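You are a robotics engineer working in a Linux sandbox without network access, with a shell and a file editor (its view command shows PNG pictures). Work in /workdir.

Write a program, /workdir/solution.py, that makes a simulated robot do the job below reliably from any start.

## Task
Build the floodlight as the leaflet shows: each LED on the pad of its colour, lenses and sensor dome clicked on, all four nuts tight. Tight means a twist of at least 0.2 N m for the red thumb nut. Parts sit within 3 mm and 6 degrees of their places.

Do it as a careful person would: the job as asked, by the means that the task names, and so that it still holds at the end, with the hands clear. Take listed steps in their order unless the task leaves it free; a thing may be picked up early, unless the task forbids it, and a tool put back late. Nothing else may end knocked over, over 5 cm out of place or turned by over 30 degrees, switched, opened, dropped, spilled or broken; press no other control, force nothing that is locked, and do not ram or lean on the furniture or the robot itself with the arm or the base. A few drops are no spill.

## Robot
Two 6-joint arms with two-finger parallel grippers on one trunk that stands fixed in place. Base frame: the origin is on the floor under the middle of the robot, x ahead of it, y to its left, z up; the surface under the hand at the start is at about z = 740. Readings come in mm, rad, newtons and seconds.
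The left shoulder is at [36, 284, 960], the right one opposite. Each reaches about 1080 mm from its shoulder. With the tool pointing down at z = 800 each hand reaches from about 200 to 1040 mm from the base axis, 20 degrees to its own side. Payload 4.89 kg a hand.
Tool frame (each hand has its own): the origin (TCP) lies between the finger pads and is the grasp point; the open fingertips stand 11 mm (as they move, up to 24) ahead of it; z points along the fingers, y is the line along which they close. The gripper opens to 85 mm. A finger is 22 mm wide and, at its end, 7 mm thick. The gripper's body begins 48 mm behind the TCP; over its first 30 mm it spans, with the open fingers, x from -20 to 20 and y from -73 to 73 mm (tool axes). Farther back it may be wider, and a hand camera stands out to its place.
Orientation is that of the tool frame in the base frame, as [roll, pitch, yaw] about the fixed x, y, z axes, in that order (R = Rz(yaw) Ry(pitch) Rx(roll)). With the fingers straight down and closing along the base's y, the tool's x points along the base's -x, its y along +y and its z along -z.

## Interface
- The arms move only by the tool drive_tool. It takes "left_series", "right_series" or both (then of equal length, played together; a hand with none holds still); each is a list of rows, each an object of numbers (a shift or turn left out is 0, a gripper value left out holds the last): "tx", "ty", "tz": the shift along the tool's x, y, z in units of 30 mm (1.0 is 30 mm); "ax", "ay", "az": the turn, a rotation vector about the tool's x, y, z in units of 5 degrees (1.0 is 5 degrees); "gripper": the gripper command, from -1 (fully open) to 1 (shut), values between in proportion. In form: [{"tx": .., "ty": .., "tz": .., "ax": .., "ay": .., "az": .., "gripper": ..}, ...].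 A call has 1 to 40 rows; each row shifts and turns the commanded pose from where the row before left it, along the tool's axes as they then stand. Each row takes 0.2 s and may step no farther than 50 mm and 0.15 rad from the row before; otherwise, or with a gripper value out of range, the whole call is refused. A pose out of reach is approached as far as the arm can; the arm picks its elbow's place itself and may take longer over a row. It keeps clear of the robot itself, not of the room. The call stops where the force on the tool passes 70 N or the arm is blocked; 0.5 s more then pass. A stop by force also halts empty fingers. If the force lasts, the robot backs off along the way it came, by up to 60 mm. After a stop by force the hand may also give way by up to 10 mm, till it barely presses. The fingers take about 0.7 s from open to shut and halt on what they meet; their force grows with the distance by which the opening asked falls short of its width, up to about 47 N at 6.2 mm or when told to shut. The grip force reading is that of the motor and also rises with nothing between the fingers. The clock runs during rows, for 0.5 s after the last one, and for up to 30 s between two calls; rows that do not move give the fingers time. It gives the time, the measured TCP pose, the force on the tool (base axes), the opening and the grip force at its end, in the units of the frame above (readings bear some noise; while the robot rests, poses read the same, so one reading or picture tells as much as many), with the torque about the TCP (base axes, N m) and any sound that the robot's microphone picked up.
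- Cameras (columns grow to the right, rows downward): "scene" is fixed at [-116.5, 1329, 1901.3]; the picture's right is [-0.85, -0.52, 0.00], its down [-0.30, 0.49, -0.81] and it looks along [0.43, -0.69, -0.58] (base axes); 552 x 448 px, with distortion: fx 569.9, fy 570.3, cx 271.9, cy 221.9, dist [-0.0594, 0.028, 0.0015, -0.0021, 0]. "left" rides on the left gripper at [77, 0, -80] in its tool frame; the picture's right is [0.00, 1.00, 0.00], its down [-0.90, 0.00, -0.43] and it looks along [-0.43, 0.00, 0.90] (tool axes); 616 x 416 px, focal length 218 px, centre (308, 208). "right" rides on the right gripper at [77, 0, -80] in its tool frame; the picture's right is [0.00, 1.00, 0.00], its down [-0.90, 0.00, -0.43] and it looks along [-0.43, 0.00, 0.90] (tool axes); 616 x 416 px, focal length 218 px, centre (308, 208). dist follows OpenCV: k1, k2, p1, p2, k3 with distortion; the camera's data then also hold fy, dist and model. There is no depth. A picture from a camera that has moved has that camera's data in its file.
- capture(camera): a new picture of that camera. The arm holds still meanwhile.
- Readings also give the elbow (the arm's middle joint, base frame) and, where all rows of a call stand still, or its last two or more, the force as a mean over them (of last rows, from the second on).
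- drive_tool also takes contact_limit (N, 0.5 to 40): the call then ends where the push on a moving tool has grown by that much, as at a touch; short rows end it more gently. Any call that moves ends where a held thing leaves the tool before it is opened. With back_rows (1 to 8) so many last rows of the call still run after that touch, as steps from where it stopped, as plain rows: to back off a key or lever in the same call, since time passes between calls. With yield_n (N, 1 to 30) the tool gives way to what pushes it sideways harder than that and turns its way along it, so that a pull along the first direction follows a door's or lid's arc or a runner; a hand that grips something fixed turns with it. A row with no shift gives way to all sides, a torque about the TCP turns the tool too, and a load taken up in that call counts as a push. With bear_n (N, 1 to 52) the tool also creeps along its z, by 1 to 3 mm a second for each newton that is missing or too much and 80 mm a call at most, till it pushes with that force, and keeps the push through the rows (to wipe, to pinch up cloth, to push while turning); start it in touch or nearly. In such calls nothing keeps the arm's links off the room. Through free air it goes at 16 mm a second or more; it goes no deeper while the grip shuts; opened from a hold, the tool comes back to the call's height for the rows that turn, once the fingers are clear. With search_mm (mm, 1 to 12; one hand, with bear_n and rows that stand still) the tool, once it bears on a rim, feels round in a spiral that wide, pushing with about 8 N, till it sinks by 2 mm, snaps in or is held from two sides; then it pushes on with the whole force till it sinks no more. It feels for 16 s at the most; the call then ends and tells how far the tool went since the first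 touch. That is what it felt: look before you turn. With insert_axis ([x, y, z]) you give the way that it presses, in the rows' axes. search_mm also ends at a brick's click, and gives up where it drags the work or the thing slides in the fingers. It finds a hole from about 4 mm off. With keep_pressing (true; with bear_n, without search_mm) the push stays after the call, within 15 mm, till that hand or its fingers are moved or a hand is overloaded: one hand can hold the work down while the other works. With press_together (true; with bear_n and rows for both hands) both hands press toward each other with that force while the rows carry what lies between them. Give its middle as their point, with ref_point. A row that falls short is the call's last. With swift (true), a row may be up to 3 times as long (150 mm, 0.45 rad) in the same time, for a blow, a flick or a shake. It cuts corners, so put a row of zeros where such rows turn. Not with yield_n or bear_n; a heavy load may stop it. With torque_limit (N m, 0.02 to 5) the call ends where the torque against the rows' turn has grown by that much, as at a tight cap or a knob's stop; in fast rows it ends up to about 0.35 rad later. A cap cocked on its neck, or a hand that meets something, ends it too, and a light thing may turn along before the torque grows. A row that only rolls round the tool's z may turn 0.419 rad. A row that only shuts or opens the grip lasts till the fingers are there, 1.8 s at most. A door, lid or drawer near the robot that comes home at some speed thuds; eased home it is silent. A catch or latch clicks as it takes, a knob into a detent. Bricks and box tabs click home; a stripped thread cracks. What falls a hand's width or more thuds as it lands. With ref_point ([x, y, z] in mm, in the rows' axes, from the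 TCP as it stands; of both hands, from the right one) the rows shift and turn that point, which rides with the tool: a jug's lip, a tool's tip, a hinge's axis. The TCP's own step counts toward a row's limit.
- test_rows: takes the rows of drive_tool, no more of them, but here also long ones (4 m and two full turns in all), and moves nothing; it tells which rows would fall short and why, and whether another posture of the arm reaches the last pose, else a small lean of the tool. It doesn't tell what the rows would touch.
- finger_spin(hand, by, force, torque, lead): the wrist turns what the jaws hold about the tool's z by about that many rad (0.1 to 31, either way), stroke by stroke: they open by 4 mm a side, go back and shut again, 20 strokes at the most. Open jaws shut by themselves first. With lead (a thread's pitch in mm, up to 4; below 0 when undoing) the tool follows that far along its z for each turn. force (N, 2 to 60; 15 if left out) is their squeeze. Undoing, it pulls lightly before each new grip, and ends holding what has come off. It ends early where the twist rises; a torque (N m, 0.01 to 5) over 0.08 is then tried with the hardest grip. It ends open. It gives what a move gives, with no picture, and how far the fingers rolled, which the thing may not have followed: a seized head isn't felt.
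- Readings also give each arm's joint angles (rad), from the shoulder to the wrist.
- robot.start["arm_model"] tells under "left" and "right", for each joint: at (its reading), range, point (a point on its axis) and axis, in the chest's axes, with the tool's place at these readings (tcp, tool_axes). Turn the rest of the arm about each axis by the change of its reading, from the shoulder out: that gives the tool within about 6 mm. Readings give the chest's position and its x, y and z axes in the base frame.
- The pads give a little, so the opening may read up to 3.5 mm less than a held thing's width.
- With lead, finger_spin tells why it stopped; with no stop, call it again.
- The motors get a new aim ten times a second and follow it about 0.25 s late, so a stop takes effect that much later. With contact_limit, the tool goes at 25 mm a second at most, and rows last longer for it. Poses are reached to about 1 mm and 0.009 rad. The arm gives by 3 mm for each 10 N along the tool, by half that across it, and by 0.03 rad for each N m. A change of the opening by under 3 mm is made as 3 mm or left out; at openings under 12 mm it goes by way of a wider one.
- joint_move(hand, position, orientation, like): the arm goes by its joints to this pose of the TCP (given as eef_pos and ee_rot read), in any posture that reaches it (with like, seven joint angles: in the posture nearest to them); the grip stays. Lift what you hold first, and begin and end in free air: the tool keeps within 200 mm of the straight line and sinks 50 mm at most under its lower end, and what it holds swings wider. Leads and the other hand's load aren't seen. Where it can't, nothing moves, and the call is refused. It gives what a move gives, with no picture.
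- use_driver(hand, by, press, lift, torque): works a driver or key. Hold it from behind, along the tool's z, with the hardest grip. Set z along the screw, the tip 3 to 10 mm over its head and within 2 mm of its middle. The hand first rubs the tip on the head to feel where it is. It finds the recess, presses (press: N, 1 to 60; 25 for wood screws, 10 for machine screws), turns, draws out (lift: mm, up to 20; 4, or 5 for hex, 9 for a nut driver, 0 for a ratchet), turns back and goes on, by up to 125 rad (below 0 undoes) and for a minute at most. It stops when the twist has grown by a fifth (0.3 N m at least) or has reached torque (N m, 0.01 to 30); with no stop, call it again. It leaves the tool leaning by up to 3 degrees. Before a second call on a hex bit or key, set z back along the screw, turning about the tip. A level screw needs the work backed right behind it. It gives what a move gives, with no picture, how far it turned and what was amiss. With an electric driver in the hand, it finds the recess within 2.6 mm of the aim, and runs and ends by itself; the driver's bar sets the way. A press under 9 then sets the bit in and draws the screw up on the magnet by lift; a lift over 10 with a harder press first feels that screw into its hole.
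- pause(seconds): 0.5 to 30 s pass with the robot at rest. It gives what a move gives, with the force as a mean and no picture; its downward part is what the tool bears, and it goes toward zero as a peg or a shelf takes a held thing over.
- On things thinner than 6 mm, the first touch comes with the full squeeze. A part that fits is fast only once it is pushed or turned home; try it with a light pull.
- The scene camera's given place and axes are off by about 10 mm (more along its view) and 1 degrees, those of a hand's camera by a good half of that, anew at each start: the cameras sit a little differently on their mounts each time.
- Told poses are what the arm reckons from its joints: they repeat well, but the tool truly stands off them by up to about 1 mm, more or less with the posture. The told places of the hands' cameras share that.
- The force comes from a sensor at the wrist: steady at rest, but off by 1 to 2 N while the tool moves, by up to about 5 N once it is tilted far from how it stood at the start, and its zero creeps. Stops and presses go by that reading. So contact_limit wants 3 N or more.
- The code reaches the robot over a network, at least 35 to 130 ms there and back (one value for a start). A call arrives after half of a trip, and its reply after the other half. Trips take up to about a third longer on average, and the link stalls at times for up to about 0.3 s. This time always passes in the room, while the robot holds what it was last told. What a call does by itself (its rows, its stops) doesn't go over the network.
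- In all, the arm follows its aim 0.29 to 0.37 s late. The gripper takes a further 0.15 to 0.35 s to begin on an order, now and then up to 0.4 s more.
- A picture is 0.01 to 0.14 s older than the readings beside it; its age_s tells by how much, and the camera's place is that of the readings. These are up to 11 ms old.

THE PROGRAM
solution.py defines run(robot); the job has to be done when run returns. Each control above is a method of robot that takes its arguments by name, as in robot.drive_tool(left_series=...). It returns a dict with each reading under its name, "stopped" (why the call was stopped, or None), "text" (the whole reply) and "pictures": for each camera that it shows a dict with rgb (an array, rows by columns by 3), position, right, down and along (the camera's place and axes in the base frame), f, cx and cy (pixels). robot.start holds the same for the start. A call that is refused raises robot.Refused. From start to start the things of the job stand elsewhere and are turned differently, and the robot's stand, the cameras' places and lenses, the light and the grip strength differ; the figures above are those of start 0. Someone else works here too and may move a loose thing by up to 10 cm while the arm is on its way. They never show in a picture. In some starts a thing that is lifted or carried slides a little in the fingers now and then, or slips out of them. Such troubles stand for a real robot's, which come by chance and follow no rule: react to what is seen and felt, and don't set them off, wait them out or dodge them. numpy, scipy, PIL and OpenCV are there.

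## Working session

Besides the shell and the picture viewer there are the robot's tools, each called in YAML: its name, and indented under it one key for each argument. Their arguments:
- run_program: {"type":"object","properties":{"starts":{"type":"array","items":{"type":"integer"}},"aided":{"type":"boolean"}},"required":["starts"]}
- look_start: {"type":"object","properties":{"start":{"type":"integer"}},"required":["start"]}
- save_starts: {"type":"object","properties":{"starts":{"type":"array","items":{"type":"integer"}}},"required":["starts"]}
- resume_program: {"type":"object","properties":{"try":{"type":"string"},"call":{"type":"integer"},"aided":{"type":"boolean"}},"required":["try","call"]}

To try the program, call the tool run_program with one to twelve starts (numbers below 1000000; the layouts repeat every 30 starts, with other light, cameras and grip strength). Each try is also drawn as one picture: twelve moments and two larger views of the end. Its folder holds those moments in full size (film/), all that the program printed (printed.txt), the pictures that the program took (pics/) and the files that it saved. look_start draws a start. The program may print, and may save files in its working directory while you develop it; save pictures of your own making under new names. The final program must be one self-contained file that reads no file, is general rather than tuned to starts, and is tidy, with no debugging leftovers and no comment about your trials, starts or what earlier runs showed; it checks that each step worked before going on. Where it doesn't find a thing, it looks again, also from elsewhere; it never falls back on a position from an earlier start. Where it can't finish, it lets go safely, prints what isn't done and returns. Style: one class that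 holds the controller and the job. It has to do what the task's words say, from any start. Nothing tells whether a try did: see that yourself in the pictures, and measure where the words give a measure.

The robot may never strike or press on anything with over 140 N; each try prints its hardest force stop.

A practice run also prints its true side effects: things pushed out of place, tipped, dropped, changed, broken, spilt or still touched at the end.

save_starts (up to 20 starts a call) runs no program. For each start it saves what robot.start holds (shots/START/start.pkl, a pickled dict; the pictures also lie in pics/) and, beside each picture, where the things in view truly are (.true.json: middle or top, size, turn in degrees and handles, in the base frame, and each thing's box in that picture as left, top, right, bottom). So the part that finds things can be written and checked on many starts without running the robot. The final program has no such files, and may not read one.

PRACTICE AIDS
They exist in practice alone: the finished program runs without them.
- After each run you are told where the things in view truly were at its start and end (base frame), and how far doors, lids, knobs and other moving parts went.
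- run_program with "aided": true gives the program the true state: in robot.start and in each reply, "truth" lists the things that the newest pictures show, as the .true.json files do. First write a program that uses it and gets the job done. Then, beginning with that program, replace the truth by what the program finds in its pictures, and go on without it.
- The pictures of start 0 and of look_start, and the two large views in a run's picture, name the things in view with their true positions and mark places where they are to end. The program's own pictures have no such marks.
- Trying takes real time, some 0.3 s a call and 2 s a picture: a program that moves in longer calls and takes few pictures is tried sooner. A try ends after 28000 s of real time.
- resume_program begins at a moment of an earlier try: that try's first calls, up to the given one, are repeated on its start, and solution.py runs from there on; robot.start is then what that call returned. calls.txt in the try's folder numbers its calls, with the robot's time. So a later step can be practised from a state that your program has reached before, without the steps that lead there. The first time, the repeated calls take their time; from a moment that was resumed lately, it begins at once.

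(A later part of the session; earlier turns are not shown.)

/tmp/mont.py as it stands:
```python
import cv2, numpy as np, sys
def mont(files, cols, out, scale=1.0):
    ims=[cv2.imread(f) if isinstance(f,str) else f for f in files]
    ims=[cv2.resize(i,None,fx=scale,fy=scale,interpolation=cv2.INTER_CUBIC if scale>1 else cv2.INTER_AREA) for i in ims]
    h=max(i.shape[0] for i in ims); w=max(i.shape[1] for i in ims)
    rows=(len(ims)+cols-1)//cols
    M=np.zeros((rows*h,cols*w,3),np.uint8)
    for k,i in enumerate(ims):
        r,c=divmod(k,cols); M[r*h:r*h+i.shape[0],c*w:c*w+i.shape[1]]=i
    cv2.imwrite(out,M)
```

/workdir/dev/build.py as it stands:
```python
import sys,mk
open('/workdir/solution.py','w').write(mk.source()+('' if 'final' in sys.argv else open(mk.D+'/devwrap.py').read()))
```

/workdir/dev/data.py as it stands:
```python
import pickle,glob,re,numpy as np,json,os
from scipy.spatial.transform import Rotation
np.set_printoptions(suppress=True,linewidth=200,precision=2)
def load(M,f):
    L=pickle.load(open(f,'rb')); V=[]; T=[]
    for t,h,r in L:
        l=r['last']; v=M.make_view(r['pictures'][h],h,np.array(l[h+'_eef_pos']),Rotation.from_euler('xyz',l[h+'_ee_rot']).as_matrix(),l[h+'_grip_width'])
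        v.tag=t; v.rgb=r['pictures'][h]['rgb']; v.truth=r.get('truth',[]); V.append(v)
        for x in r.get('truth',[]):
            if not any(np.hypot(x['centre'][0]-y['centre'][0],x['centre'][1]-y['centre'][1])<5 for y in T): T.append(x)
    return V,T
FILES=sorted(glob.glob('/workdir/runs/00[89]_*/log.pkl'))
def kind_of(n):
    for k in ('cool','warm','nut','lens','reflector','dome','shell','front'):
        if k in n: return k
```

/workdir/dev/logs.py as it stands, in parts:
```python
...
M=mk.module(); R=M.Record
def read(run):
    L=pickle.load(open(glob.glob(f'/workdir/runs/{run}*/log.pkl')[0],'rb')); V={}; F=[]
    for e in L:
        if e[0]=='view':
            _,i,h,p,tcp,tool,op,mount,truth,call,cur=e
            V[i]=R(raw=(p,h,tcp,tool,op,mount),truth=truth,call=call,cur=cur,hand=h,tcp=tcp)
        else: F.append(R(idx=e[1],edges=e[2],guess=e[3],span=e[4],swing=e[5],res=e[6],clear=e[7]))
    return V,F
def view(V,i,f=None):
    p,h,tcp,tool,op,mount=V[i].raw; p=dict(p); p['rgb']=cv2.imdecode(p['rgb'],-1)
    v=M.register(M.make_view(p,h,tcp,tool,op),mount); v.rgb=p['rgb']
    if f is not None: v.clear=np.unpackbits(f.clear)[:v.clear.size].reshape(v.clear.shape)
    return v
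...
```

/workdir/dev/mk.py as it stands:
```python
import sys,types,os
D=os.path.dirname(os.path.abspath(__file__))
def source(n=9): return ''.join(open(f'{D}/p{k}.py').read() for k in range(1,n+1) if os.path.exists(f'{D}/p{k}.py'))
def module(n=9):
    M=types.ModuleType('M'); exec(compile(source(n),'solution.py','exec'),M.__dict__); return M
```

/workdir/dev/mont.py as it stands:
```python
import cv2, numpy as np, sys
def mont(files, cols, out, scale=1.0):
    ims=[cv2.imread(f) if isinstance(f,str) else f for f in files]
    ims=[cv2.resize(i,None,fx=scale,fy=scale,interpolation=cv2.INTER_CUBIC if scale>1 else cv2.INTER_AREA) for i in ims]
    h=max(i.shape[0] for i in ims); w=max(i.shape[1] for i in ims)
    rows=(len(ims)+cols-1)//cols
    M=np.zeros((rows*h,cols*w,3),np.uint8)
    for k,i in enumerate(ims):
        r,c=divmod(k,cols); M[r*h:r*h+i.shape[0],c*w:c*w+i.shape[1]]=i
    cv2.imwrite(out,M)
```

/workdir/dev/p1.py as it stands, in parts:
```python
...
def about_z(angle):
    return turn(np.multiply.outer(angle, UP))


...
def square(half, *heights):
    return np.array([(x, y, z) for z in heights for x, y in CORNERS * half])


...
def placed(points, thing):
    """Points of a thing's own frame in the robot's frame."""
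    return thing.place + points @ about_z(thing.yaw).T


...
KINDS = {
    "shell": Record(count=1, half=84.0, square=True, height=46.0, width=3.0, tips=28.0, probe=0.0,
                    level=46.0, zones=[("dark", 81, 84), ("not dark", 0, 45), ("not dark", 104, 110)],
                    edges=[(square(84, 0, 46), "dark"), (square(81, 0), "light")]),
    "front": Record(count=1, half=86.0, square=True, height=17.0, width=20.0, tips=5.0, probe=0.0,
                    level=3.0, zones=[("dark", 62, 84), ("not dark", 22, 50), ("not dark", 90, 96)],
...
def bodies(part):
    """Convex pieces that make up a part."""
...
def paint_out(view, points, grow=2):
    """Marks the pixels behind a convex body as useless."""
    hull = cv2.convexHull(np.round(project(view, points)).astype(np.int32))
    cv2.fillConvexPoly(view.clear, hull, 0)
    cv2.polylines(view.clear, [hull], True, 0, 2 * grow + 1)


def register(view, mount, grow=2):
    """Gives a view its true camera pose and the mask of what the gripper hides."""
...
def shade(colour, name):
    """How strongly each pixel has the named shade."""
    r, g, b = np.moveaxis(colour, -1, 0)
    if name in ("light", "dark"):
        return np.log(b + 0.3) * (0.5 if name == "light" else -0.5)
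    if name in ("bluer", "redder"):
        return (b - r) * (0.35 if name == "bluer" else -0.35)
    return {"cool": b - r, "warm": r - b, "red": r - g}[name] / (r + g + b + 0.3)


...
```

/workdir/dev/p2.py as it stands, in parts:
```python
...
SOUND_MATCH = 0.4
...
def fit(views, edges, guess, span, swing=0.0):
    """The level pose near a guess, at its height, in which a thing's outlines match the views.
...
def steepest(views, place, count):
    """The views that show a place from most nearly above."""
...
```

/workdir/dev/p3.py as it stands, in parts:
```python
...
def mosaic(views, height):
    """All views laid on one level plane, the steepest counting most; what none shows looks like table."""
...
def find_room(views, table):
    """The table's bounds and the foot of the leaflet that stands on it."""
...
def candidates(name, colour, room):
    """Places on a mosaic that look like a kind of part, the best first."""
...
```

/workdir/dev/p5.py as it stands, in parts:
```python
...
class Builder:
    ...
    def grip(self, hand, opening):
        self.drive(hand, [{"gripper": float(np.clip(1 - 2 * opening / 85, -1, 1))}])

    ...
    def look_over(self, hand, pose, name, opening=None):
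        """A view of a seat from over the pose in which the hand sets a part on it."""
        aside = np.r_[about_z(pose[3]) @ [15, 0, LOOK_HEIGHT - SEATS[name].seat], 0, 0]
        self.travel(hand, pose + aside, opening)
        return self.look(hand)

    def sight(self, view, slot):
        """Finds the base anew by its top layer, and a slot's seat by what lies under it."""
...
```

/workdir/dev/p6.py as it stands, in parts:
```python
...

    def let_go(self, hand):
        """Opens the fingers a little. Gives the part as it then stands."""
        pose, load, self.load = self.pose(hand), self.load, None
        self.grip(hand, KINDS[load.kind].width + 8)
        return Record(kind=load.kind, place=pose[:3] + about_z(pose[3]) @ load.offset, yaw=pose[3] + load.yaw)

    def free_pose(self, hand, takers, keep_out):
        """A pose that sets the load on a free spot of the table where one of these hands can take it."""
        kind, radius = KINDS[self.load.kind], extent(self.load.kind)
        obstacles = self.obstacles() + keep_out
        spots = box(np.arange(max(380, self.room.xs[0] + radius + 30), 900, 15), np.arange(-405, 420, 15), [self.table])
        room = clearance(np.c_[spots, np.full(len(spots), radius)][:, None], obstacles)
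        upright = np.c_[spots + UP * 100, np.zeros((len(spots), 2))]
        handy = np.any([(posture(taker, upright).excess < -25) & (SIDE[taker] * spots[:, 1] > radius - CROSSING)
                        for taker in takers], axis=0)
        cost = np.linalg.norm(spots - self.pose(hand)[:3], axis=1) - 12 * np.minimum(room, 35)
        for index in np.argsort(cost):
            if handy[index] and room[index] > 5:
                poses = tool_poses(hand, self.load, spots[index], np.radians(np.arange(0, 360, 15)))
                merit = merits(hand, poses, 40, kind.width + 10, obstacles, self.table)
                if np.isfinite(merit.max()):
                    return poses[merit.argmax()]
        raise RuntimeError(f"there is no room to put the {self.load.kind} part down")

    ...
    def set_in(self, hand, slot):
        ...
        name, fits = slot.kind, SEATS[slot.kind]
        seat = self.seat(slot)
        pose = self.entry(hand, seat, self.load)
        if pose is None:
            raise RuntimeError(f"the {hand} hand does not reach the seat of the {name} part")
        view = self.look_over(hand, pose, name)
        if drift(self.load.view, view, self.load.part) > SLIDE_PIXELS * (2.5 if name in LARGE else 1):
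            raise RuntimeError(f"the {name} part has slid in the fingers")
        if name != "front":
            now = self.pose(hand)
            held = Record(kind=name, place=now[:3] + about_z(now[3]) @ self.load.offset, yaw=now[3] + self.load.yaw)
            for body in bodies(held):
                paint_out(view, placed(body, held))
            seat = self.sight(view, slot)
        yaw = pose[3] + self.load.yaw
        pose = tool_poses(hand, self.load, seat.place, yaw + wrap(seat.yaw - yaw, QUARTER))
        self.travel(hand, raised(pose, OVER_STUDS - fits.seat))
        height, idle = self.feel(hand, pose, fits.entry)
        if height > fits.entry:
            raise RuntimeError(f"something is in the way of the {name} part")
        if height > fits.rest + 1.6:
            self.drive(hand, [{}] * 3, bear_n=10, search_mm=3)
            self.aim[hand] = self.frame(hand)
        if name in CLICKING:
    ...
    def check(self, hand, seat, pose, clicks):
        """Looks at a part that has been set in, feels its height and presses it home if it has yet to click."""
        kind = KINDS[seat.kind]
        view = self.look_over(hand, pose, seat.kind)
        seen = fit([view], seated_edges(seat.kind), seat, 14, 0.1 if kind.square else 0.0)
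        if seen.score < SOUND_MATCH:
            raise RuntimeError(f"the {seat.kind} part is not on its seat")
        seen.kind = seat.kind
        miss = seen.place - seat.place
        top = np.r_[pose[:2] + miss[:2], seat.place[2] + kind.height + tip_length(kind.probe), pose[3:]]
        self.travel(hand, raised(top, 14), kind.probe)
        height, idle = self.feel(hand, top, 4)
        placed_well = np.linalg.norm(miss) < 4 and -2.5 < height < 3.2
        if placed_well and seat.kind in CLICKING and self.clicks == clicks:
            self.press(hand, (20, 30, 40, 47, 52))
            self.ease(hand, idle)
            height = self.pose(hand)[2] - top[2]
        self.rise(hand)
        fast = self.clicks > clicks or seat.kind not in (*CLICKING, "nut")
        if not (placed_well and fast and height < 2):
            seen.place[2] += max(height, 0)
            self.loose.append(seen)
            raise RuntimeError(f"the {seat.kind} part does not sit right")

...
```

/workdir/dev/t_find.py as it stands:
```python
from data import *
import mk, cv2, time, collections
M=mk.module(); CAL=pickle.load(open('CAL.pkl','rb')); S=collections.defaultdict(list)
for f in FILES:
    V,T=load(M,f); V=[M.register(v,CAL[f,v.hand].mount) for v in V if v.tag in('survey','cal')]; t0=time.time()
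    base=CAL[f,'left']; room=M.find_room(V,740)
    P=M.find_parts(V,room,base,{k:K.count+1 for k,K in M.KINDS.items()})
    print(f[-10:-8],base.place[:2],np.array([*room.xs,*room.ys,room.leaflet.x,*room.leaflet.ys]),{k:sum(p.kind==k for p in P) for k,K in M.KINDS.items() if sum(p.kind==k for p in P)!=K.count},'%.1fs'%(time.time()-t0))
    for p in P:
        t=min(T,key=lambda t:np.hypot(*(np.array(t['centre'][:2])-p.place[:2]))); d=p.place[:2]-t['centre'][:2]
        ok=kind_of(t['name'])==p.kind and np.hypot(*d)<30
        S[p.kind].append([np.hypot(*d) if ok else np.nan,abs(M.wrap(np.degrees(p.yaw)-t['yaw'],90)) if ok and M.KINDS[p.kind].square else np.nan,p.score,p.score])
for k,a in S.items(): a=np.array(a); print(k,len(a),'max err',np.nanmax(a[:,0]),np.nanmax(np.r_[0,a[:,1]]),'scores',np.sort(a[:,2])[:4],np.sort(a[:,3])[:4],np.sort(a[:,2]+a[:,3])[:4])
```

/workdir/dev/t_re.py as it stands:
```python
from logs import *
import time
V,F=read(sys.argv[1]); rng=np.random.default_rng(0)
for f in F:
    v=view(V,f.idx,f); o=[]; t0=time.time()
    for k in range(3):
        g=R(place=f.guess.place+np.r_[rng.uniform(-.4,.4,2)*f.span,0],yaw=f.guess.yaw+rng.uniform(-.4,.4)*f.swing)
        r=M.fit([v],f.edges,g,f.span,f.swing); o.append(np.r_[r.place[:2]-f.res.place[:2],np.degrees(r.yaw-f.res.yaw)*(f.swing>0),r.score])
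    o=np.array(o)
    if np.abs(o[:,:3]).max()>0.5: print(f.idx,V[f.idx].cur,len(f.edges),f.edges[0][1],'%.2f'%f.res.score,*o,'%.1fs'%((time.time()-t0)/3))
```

View /workdir/dev/m.png

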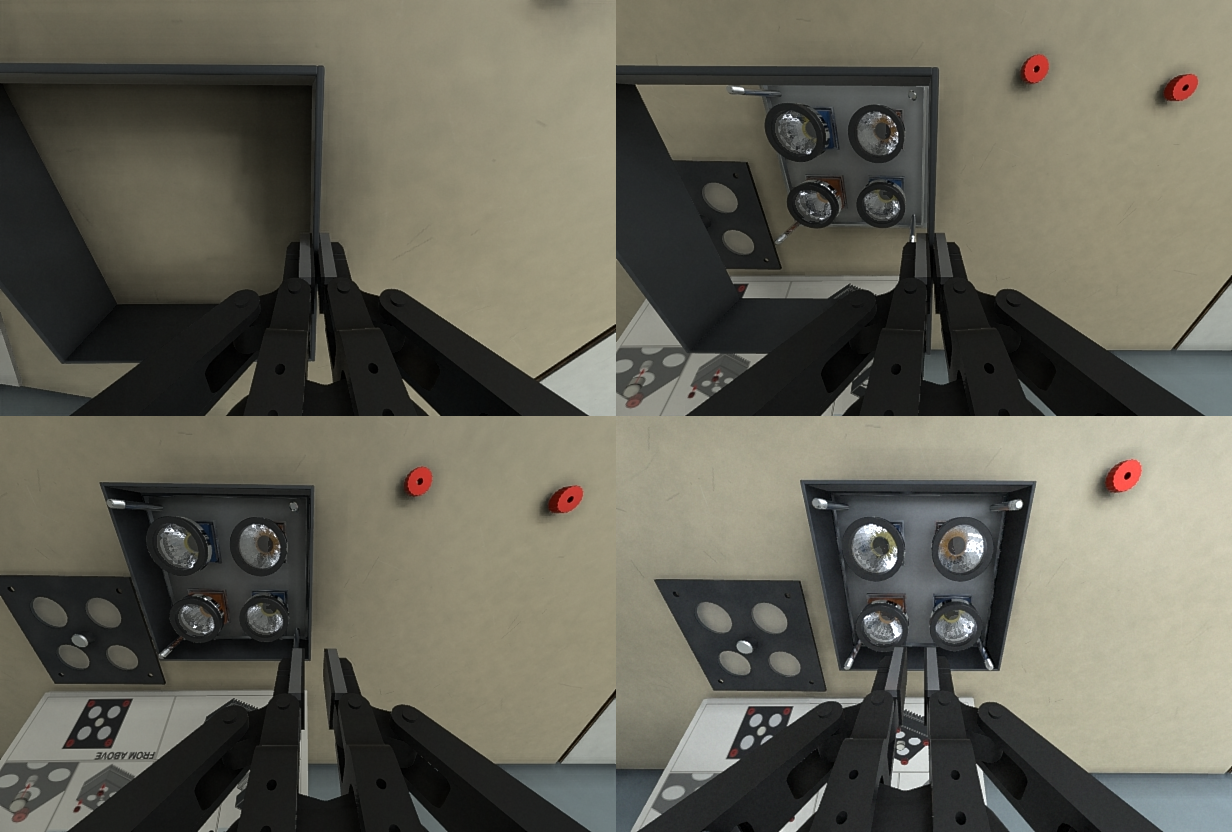

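```bash
cd /workdir/dev && cat > t_sh.py <<'E'
from logs import *
import data
V,F=read('019'); f=[f for f in F if f.idx==72][0]; v=view(V,72,f)
sq=M.square; sh=M.shade
def shade(c,n):
    if isinstance(n,tuple):
        r,g,b=np.moveaxis(c,-1,0); return n[0]*(-0.5*np.log(r+0.3)+n[1]*(b-r)/(r+g+b+0.3))
    return sh(c,n)
M.shade=shade
E={}
for k in (0,0.7,1.5):
    E['o%.1f'%k]=[(sq(84,0,46),(1,k))]; E['i%.1f'%k]=[(sq(84,0,46),(1,k)),(sq(81,0),(-1,k))]
for nm,edges in E.items():
  r=M.fit([v],edges,f.guess,14,0.15); print(nm,r.place,np.degrees(r.yaw).round(2),'%.2f'%r.score,end=' ')
  for i in (75,76):
    g=[x for x in F if x.idx==75][0].guess; r=M.fit([view(V,i)],edges,g,14,0.1); print('|',i,r.place[:2],'%.2f'%r.score,end=' ')
  w=view(V,74); yaw=np.arctan2(-w.tool[0,1],w.tool[1,1]); g=R(place=w.tcp+M.about_z(yaw)@[0,-82.5,-52],yaw=yaw)
  r=M.fit([w],edges,g,6,0); print('| held',M.about_z(-yaw)@(r.place-w.tcp),'%.2f'%r.score)
CAL=pickle.load(open('CAL.pkl','rb'))
for fn in data.FILES:
    W,T=data.load(M,fn); W=[M.register(w,CAL[fn,w.hand].mount) for w in W if w.tag in('survey','cal')]
    t=[t for t in T if 'shell' in t['name']][0]; room=M.find_room(W,740)
    g=next(M.candidates('shell',M.mosaic(W,786)[0],room)); best=M.steepest(W,g.place+[0,0,46],3); o=[]
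    for nm,edges in E.items():
        r=M.fit(best,edges,g,32,0.15); o.append('%s %.1f %.2f'%(nm,np.hypot(*(r.place[:2]-t['centre'][:2])),r.score))
    print(fn[-10:-8],'%.2f'%g.score,*o,sep=' | ')
E
grep -B8 -A3 'view 73' ../runs/019_start0/trace.txt | cut -c1-170; python t_sh.py
```

```text
  377 700s l drive_ 1  [430.3, 359.3, 1050.2] F [-0.1, 0.1, 0.2] w 16.8   
  378 704s l drive_ 16  [783.4, 314.0, 829.2] F [0.2, 0.5, 0.4] w 16.8   
   view 72 call 379
   fit 72 n 2 at [816.16, 237.37, 740.34] d [2.35, 0.89] dyaw -0.02 sc 0.50
  380 706s l drive_ 2  [785.8, 315.0, 830.1] F [0.1, 0.5, 0.5] w 16.8   
  381 707s l drive_ 2  [785.8, 314.0, 830.4] F [-0.1, 0.5, 0.3] w 16.8   
  382 709s l drive_ 8 {'contact_limit': 4} [785.6, 314.5, 792.1] F [0.1, 0.4, 0.6] w 16.8   
  383 711s l drive_ 1  [785.5, 314.5, 792.2] F [-0.8, -0.1, 3.6] w 2.8   
   view 73 call 384
< load [0.05, -82.5, -51.86] 0.0
> set_in left ('shell', [0.0, 0.0])
  385 715s l drive_ 15  [713.7, 96.8, 936.8] F [-0.1, 0.8, -2.3] w 2.8   
o0.0 [813.96 236.72 740.34] 21.65 0.71 | 75 [700.05  12.54] 0.79 | 76 [699.73  14.76] 0.94 | held [ -1.9  -83.01 -52.  ] 0.78
i0.0 [818.37 238.22 740.34] 21.6 0.44 | 75 [700.1   12.65] 0.58 | 76 [699.77  14.48] 0.62 | held [ -1.92 -83.   -52.  ] 0.28
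o0.7 [813.96 236.73 740.34] 21.64 0.70 | 75 [700.05  12.59] 0.78 | 76 [699.74  14.75] 0.94 | held [ -1.88 -83.03 -52.  ] 0.78
i0.7 [814.06 236.52 740.34] 21.67 0.49 | 75 [700.11  12.67] 0.57 | 76 [699.79  14.48] 0.60 | held [ -1.88 -83.02 -52.  ] 0.28
o1.5 [813.98 236.69 740.34] 21.64 0.67 | 75 [700.07  15.2 ] 0.82 | 76 [699.77  14.77] 0.91 | held [ -1.87 -83.07 -52.  ] 0.78
i1.5 [814.07 236.54 740.34] 21.67 0.48 | 75 [700.13  12.72] 0.49 | 76 [699.82  14.43] 0.58 | held [ -2.64 -81.64 -52.  ] 0.36
17 | 0.97 | o0.0 0.7 0.75 | i0.0 0.7 0.56 | o0.7 0.7 0.76 | i0.7 0.7 0.55 | o1.5 0.8 0.73 | i1.5 0.7 0.53
t3 | 0.97 | o0.0 0.6 0.71 | i0.0 0.8 0.57 | o0.7 0.6 0.69 | i0.7 0.9 0.55 | o1.5 0.6 0.71 | i1.5 0.9 0.55
32 | 0.87 | o0.0 3.5 0.58 | i0.0 2.6 0.44 | o0.7 3.1 0.61 | i0.7 2.6 0.48 | o1.5 2.7 0.61 | i1.5 2.5 0.50
35 | 0.85 | o0.0 0.9 0.76 | i0.0 1.2 0.67 | o0.7 0.9 0.78 | i0.7 1.2 0.60 | o1.5 0.9 0.78 | i1.5 1.2 0.60
36 | 0.99 | o0.0 0.1 0.85 | i0.0 0.5 0.67 | o0.7 0.2 0.87 | i0.7 0.5 0.68 | o1.5 0.2 0.86 | i1.5 0.5 0.67
38 | 0.81 | o0.0 1.1 0.64 | i0.0 1.0 0.53 | o0.7 1.2 0.68 | i0.7 1.1 0.53 | o1.5 1.2 0.73 | i1.5 1.1 0.55
45 | 0.80 | o0.0 4.8 0.41 | i0.0 4.5 0.32 | o0.7 1.6 0.51 | i0.7 0.8 0.44 | o1.5 1.1 0.57 | i1.5 0.9 0.50
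52 | 0.93 | o0.0 0.6 0.68 | i0.0 1.3 0.59 | o0.7 0.7 0.69 | i0.7 1.2 0.60 | o1.5 0.8 0.69 | i1.5 1.3 0.59
53 | 0.96 | o0.0 0.1 0.71 | i0.0 0.3 0.59 | o0.7 0.2 0.70 | i0.7 0.3 0.58 | o1.5 0.3 0.67 | i1.5 0.4 0.57
55 | 0.90 | o0.0 1.6 0.68 | i0.0 1.8 0.57 | o0.7 1.6 0.69 | i0.7 1.8 0.57 | o1.5 1.5 0.73 | i1.5 1.8 0.59
```

```bash
cd /workdir/dev && python - <<'E'
s=open('p1.py').read()
s=s.replace('''edges=[(square(84, 0, 46), "dark"), (square(81, 0), "light")]),''','''edges=[(square(84, 0, 46), "slate")]),''')
s=s.replace('''    if name in ("bluer", "redder"):
''','''    if name == "slate":
        return 1.5 * shade(colour, "cool") - 0.5 * np.log(r + 0.3)
    if name in ("bluer", "redder"):
''')
open('p1.py','w').write(s)
s=open('p6.py').read()
old=s[s.index('        if name != "front":\n            now'):s.index('        yaw = pose[3] + self.load.yaw\n        pose = tool')]
new='''        held = self.held(hand)
        if name == "shell":
            seen = fit([view], KINDS[name].edges, held, 7)
            if seen.score > SOUND_MATCH:
                self.load.offset[0] += (seen.place - held.place) @ about_z(self.pose(hand)[3])[:, 0]
        if name != "front":
            for body in bodies(held):
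                paint_out(view, placed(body, held))
            seat = self.sight(view, slot)
'''
s=s.replace(old,new)
old=s[s.index('    def let_go('):s.index('    def free_pose(')]
new='''    def held(self, hand):
        """The load as it now stands."""
        pose, load = self.pose(hand), self.load
        return Record(kind=load.kind, place=pose[:3] + about_z(pose[3]) @ load.offset, yaw=pose[3] + load.yaw)

    def let_go(self, hand):
        """Opens the fingers a little. Gives the part as it then stands."""
        part, self.load = self.held(hand), None
        self.grip(hand, KINDS[part.kind].width + 8)
        return part

'''
s=s.replace(old,new)
s=s.replace("view = self.look_over(hand, pose, seat.kind)\n        seen","view = self.look_over(hand, np.r_[seat.place[:2], pose[2:]], seat.kind)\n        seen")
open('p6.py','w').write(s)
E
python build.py && python t_find.py 2>&1 | tail -19 && python t_re.py 019
```

```text
  for k,a in S.items(): a=np.array(a); print(k,len(a),'max err',np.nanmax(a[:,0]),np.nanmax(np.r_[0,a[:,1]]),'scores',np.sort(a[:,2])[:4],np.sort(a[:,3])[:4],np.sort(a[:,2]+a[:,3])[:4])
17 [799.91 -35.02] [ 372. 1180. -636.  568.  990. -246.  190.] {} 8.5s
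t3 [850.09  14.72] [ 420. 1230. -586.  618. 1048. -214.  232.] {} 7.7s
32 [700.32  14.05] [ 284. 1084. -586.  616.  900. -212.  214.] {} 8.1s
35 [850.77 -34.65] [ 422. 1228. -636.  568. 1040. -326.  172.] {} 7.1s
36 [800.38 -84.73] [ 374. 1182. -686.  518.  996. -282.  154.] {} 8.1s
38 [750.14 -85.25] [ 324. 1134. -686.  516.  946. -286.  148.] {} 9.8s
45 [649.95  14.87] [ 268. 1034. -586.  616.  838. -194.  226.] {} 9.4s
52 [800.32  16.02] [ 372. 1180. -586.  618.  988. -194.  242.] {} 8.5s
53 [850.2  -35.24] [ 420. 1230. -636.  568. 1048. -204.  224.] {} 7.7s
55 [801.01 -34.8 ] [ 374. 1182. -636.  566.  990. -246.  188.] {} 9.0s
shell 10 max err 2.766854284595228 0.5617188289491537 scores [0.63 0.64 0.72 0.74] [0.63 0.64 0.72 0.74] [1.25 1.28 1.44 1.47]
front 10 max err 0.9096036454423666 0.42631383843433923 scores [0.69 0.91 0.91 0.91] [0.69 0.91 0.91 0.91] [1.38 1.82 1.82 1.82]
cool 20 max err 1.3938868197960381 0.7522607916268953 scores [0.69 0.73 0.76 0.79] [0.69 0.73 0.76 0.79] [1.39 1.47 1.53 1.58]
warm 20 max err 1.488936742567763 2.2931745629765032 scores [0.69 0.74 0.78 0.8 ] [0.69 0.74 0.78 0.8 ] [1.38 1.49 1.55 1.6 ]
nut 40 max err 1.457025242456059 0.0 scores [0.61 0.62 0.63 0.67] [0.61 0.62 0.63 0.67] [1.23 1.24 1.26 1.34]
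lens 40 max err 1.6550942935098663 0.0 scores [0.81 0.82 0.83 0.89] [0.81 0.82 0.83 0.89] [1.62 1.65 1.66 1.77]
reflector 40 max err 6.649357673476006 0.0 scores [0.29 0.34 0.49 0.56] [0.29 0.34 0.49 0.56] [0.57 0.67 0.97 1.11]
dome 10 max err nan 0.0 scores [0.53 0.58 0.58 0.61] [0.53 0.58 0.58 0.61] [1.06 1.16 1.16 1.23]
46 set_in 5 cool 0.58 [-0.13  0.77 -0.54  0.61] [-0.14  0.77 -0.54  0.61] [-0.01  0.03 -0.01  0.57] 0.1s
55 check 2 light 0.64 [4.9  0.57 0.   0.33] [0.   0.   0.   0.65] [ 0.01 -0.    0.    0.64] 0.0s
72 pick 2 dark 0.50 [ 2.22  0.86 -0.05  0.44] [ 2.22  0.87 -0.05  0.44] [ 2.21  0.87 -0.05  0.44] 0.7s
103 set_in 1 light 0.95 [-0.06  0.09  0.79  0.95] [-0.04  0.13 28.03  1.  ] [-0.05  0.1   7.39  0.95] 0.0s
```

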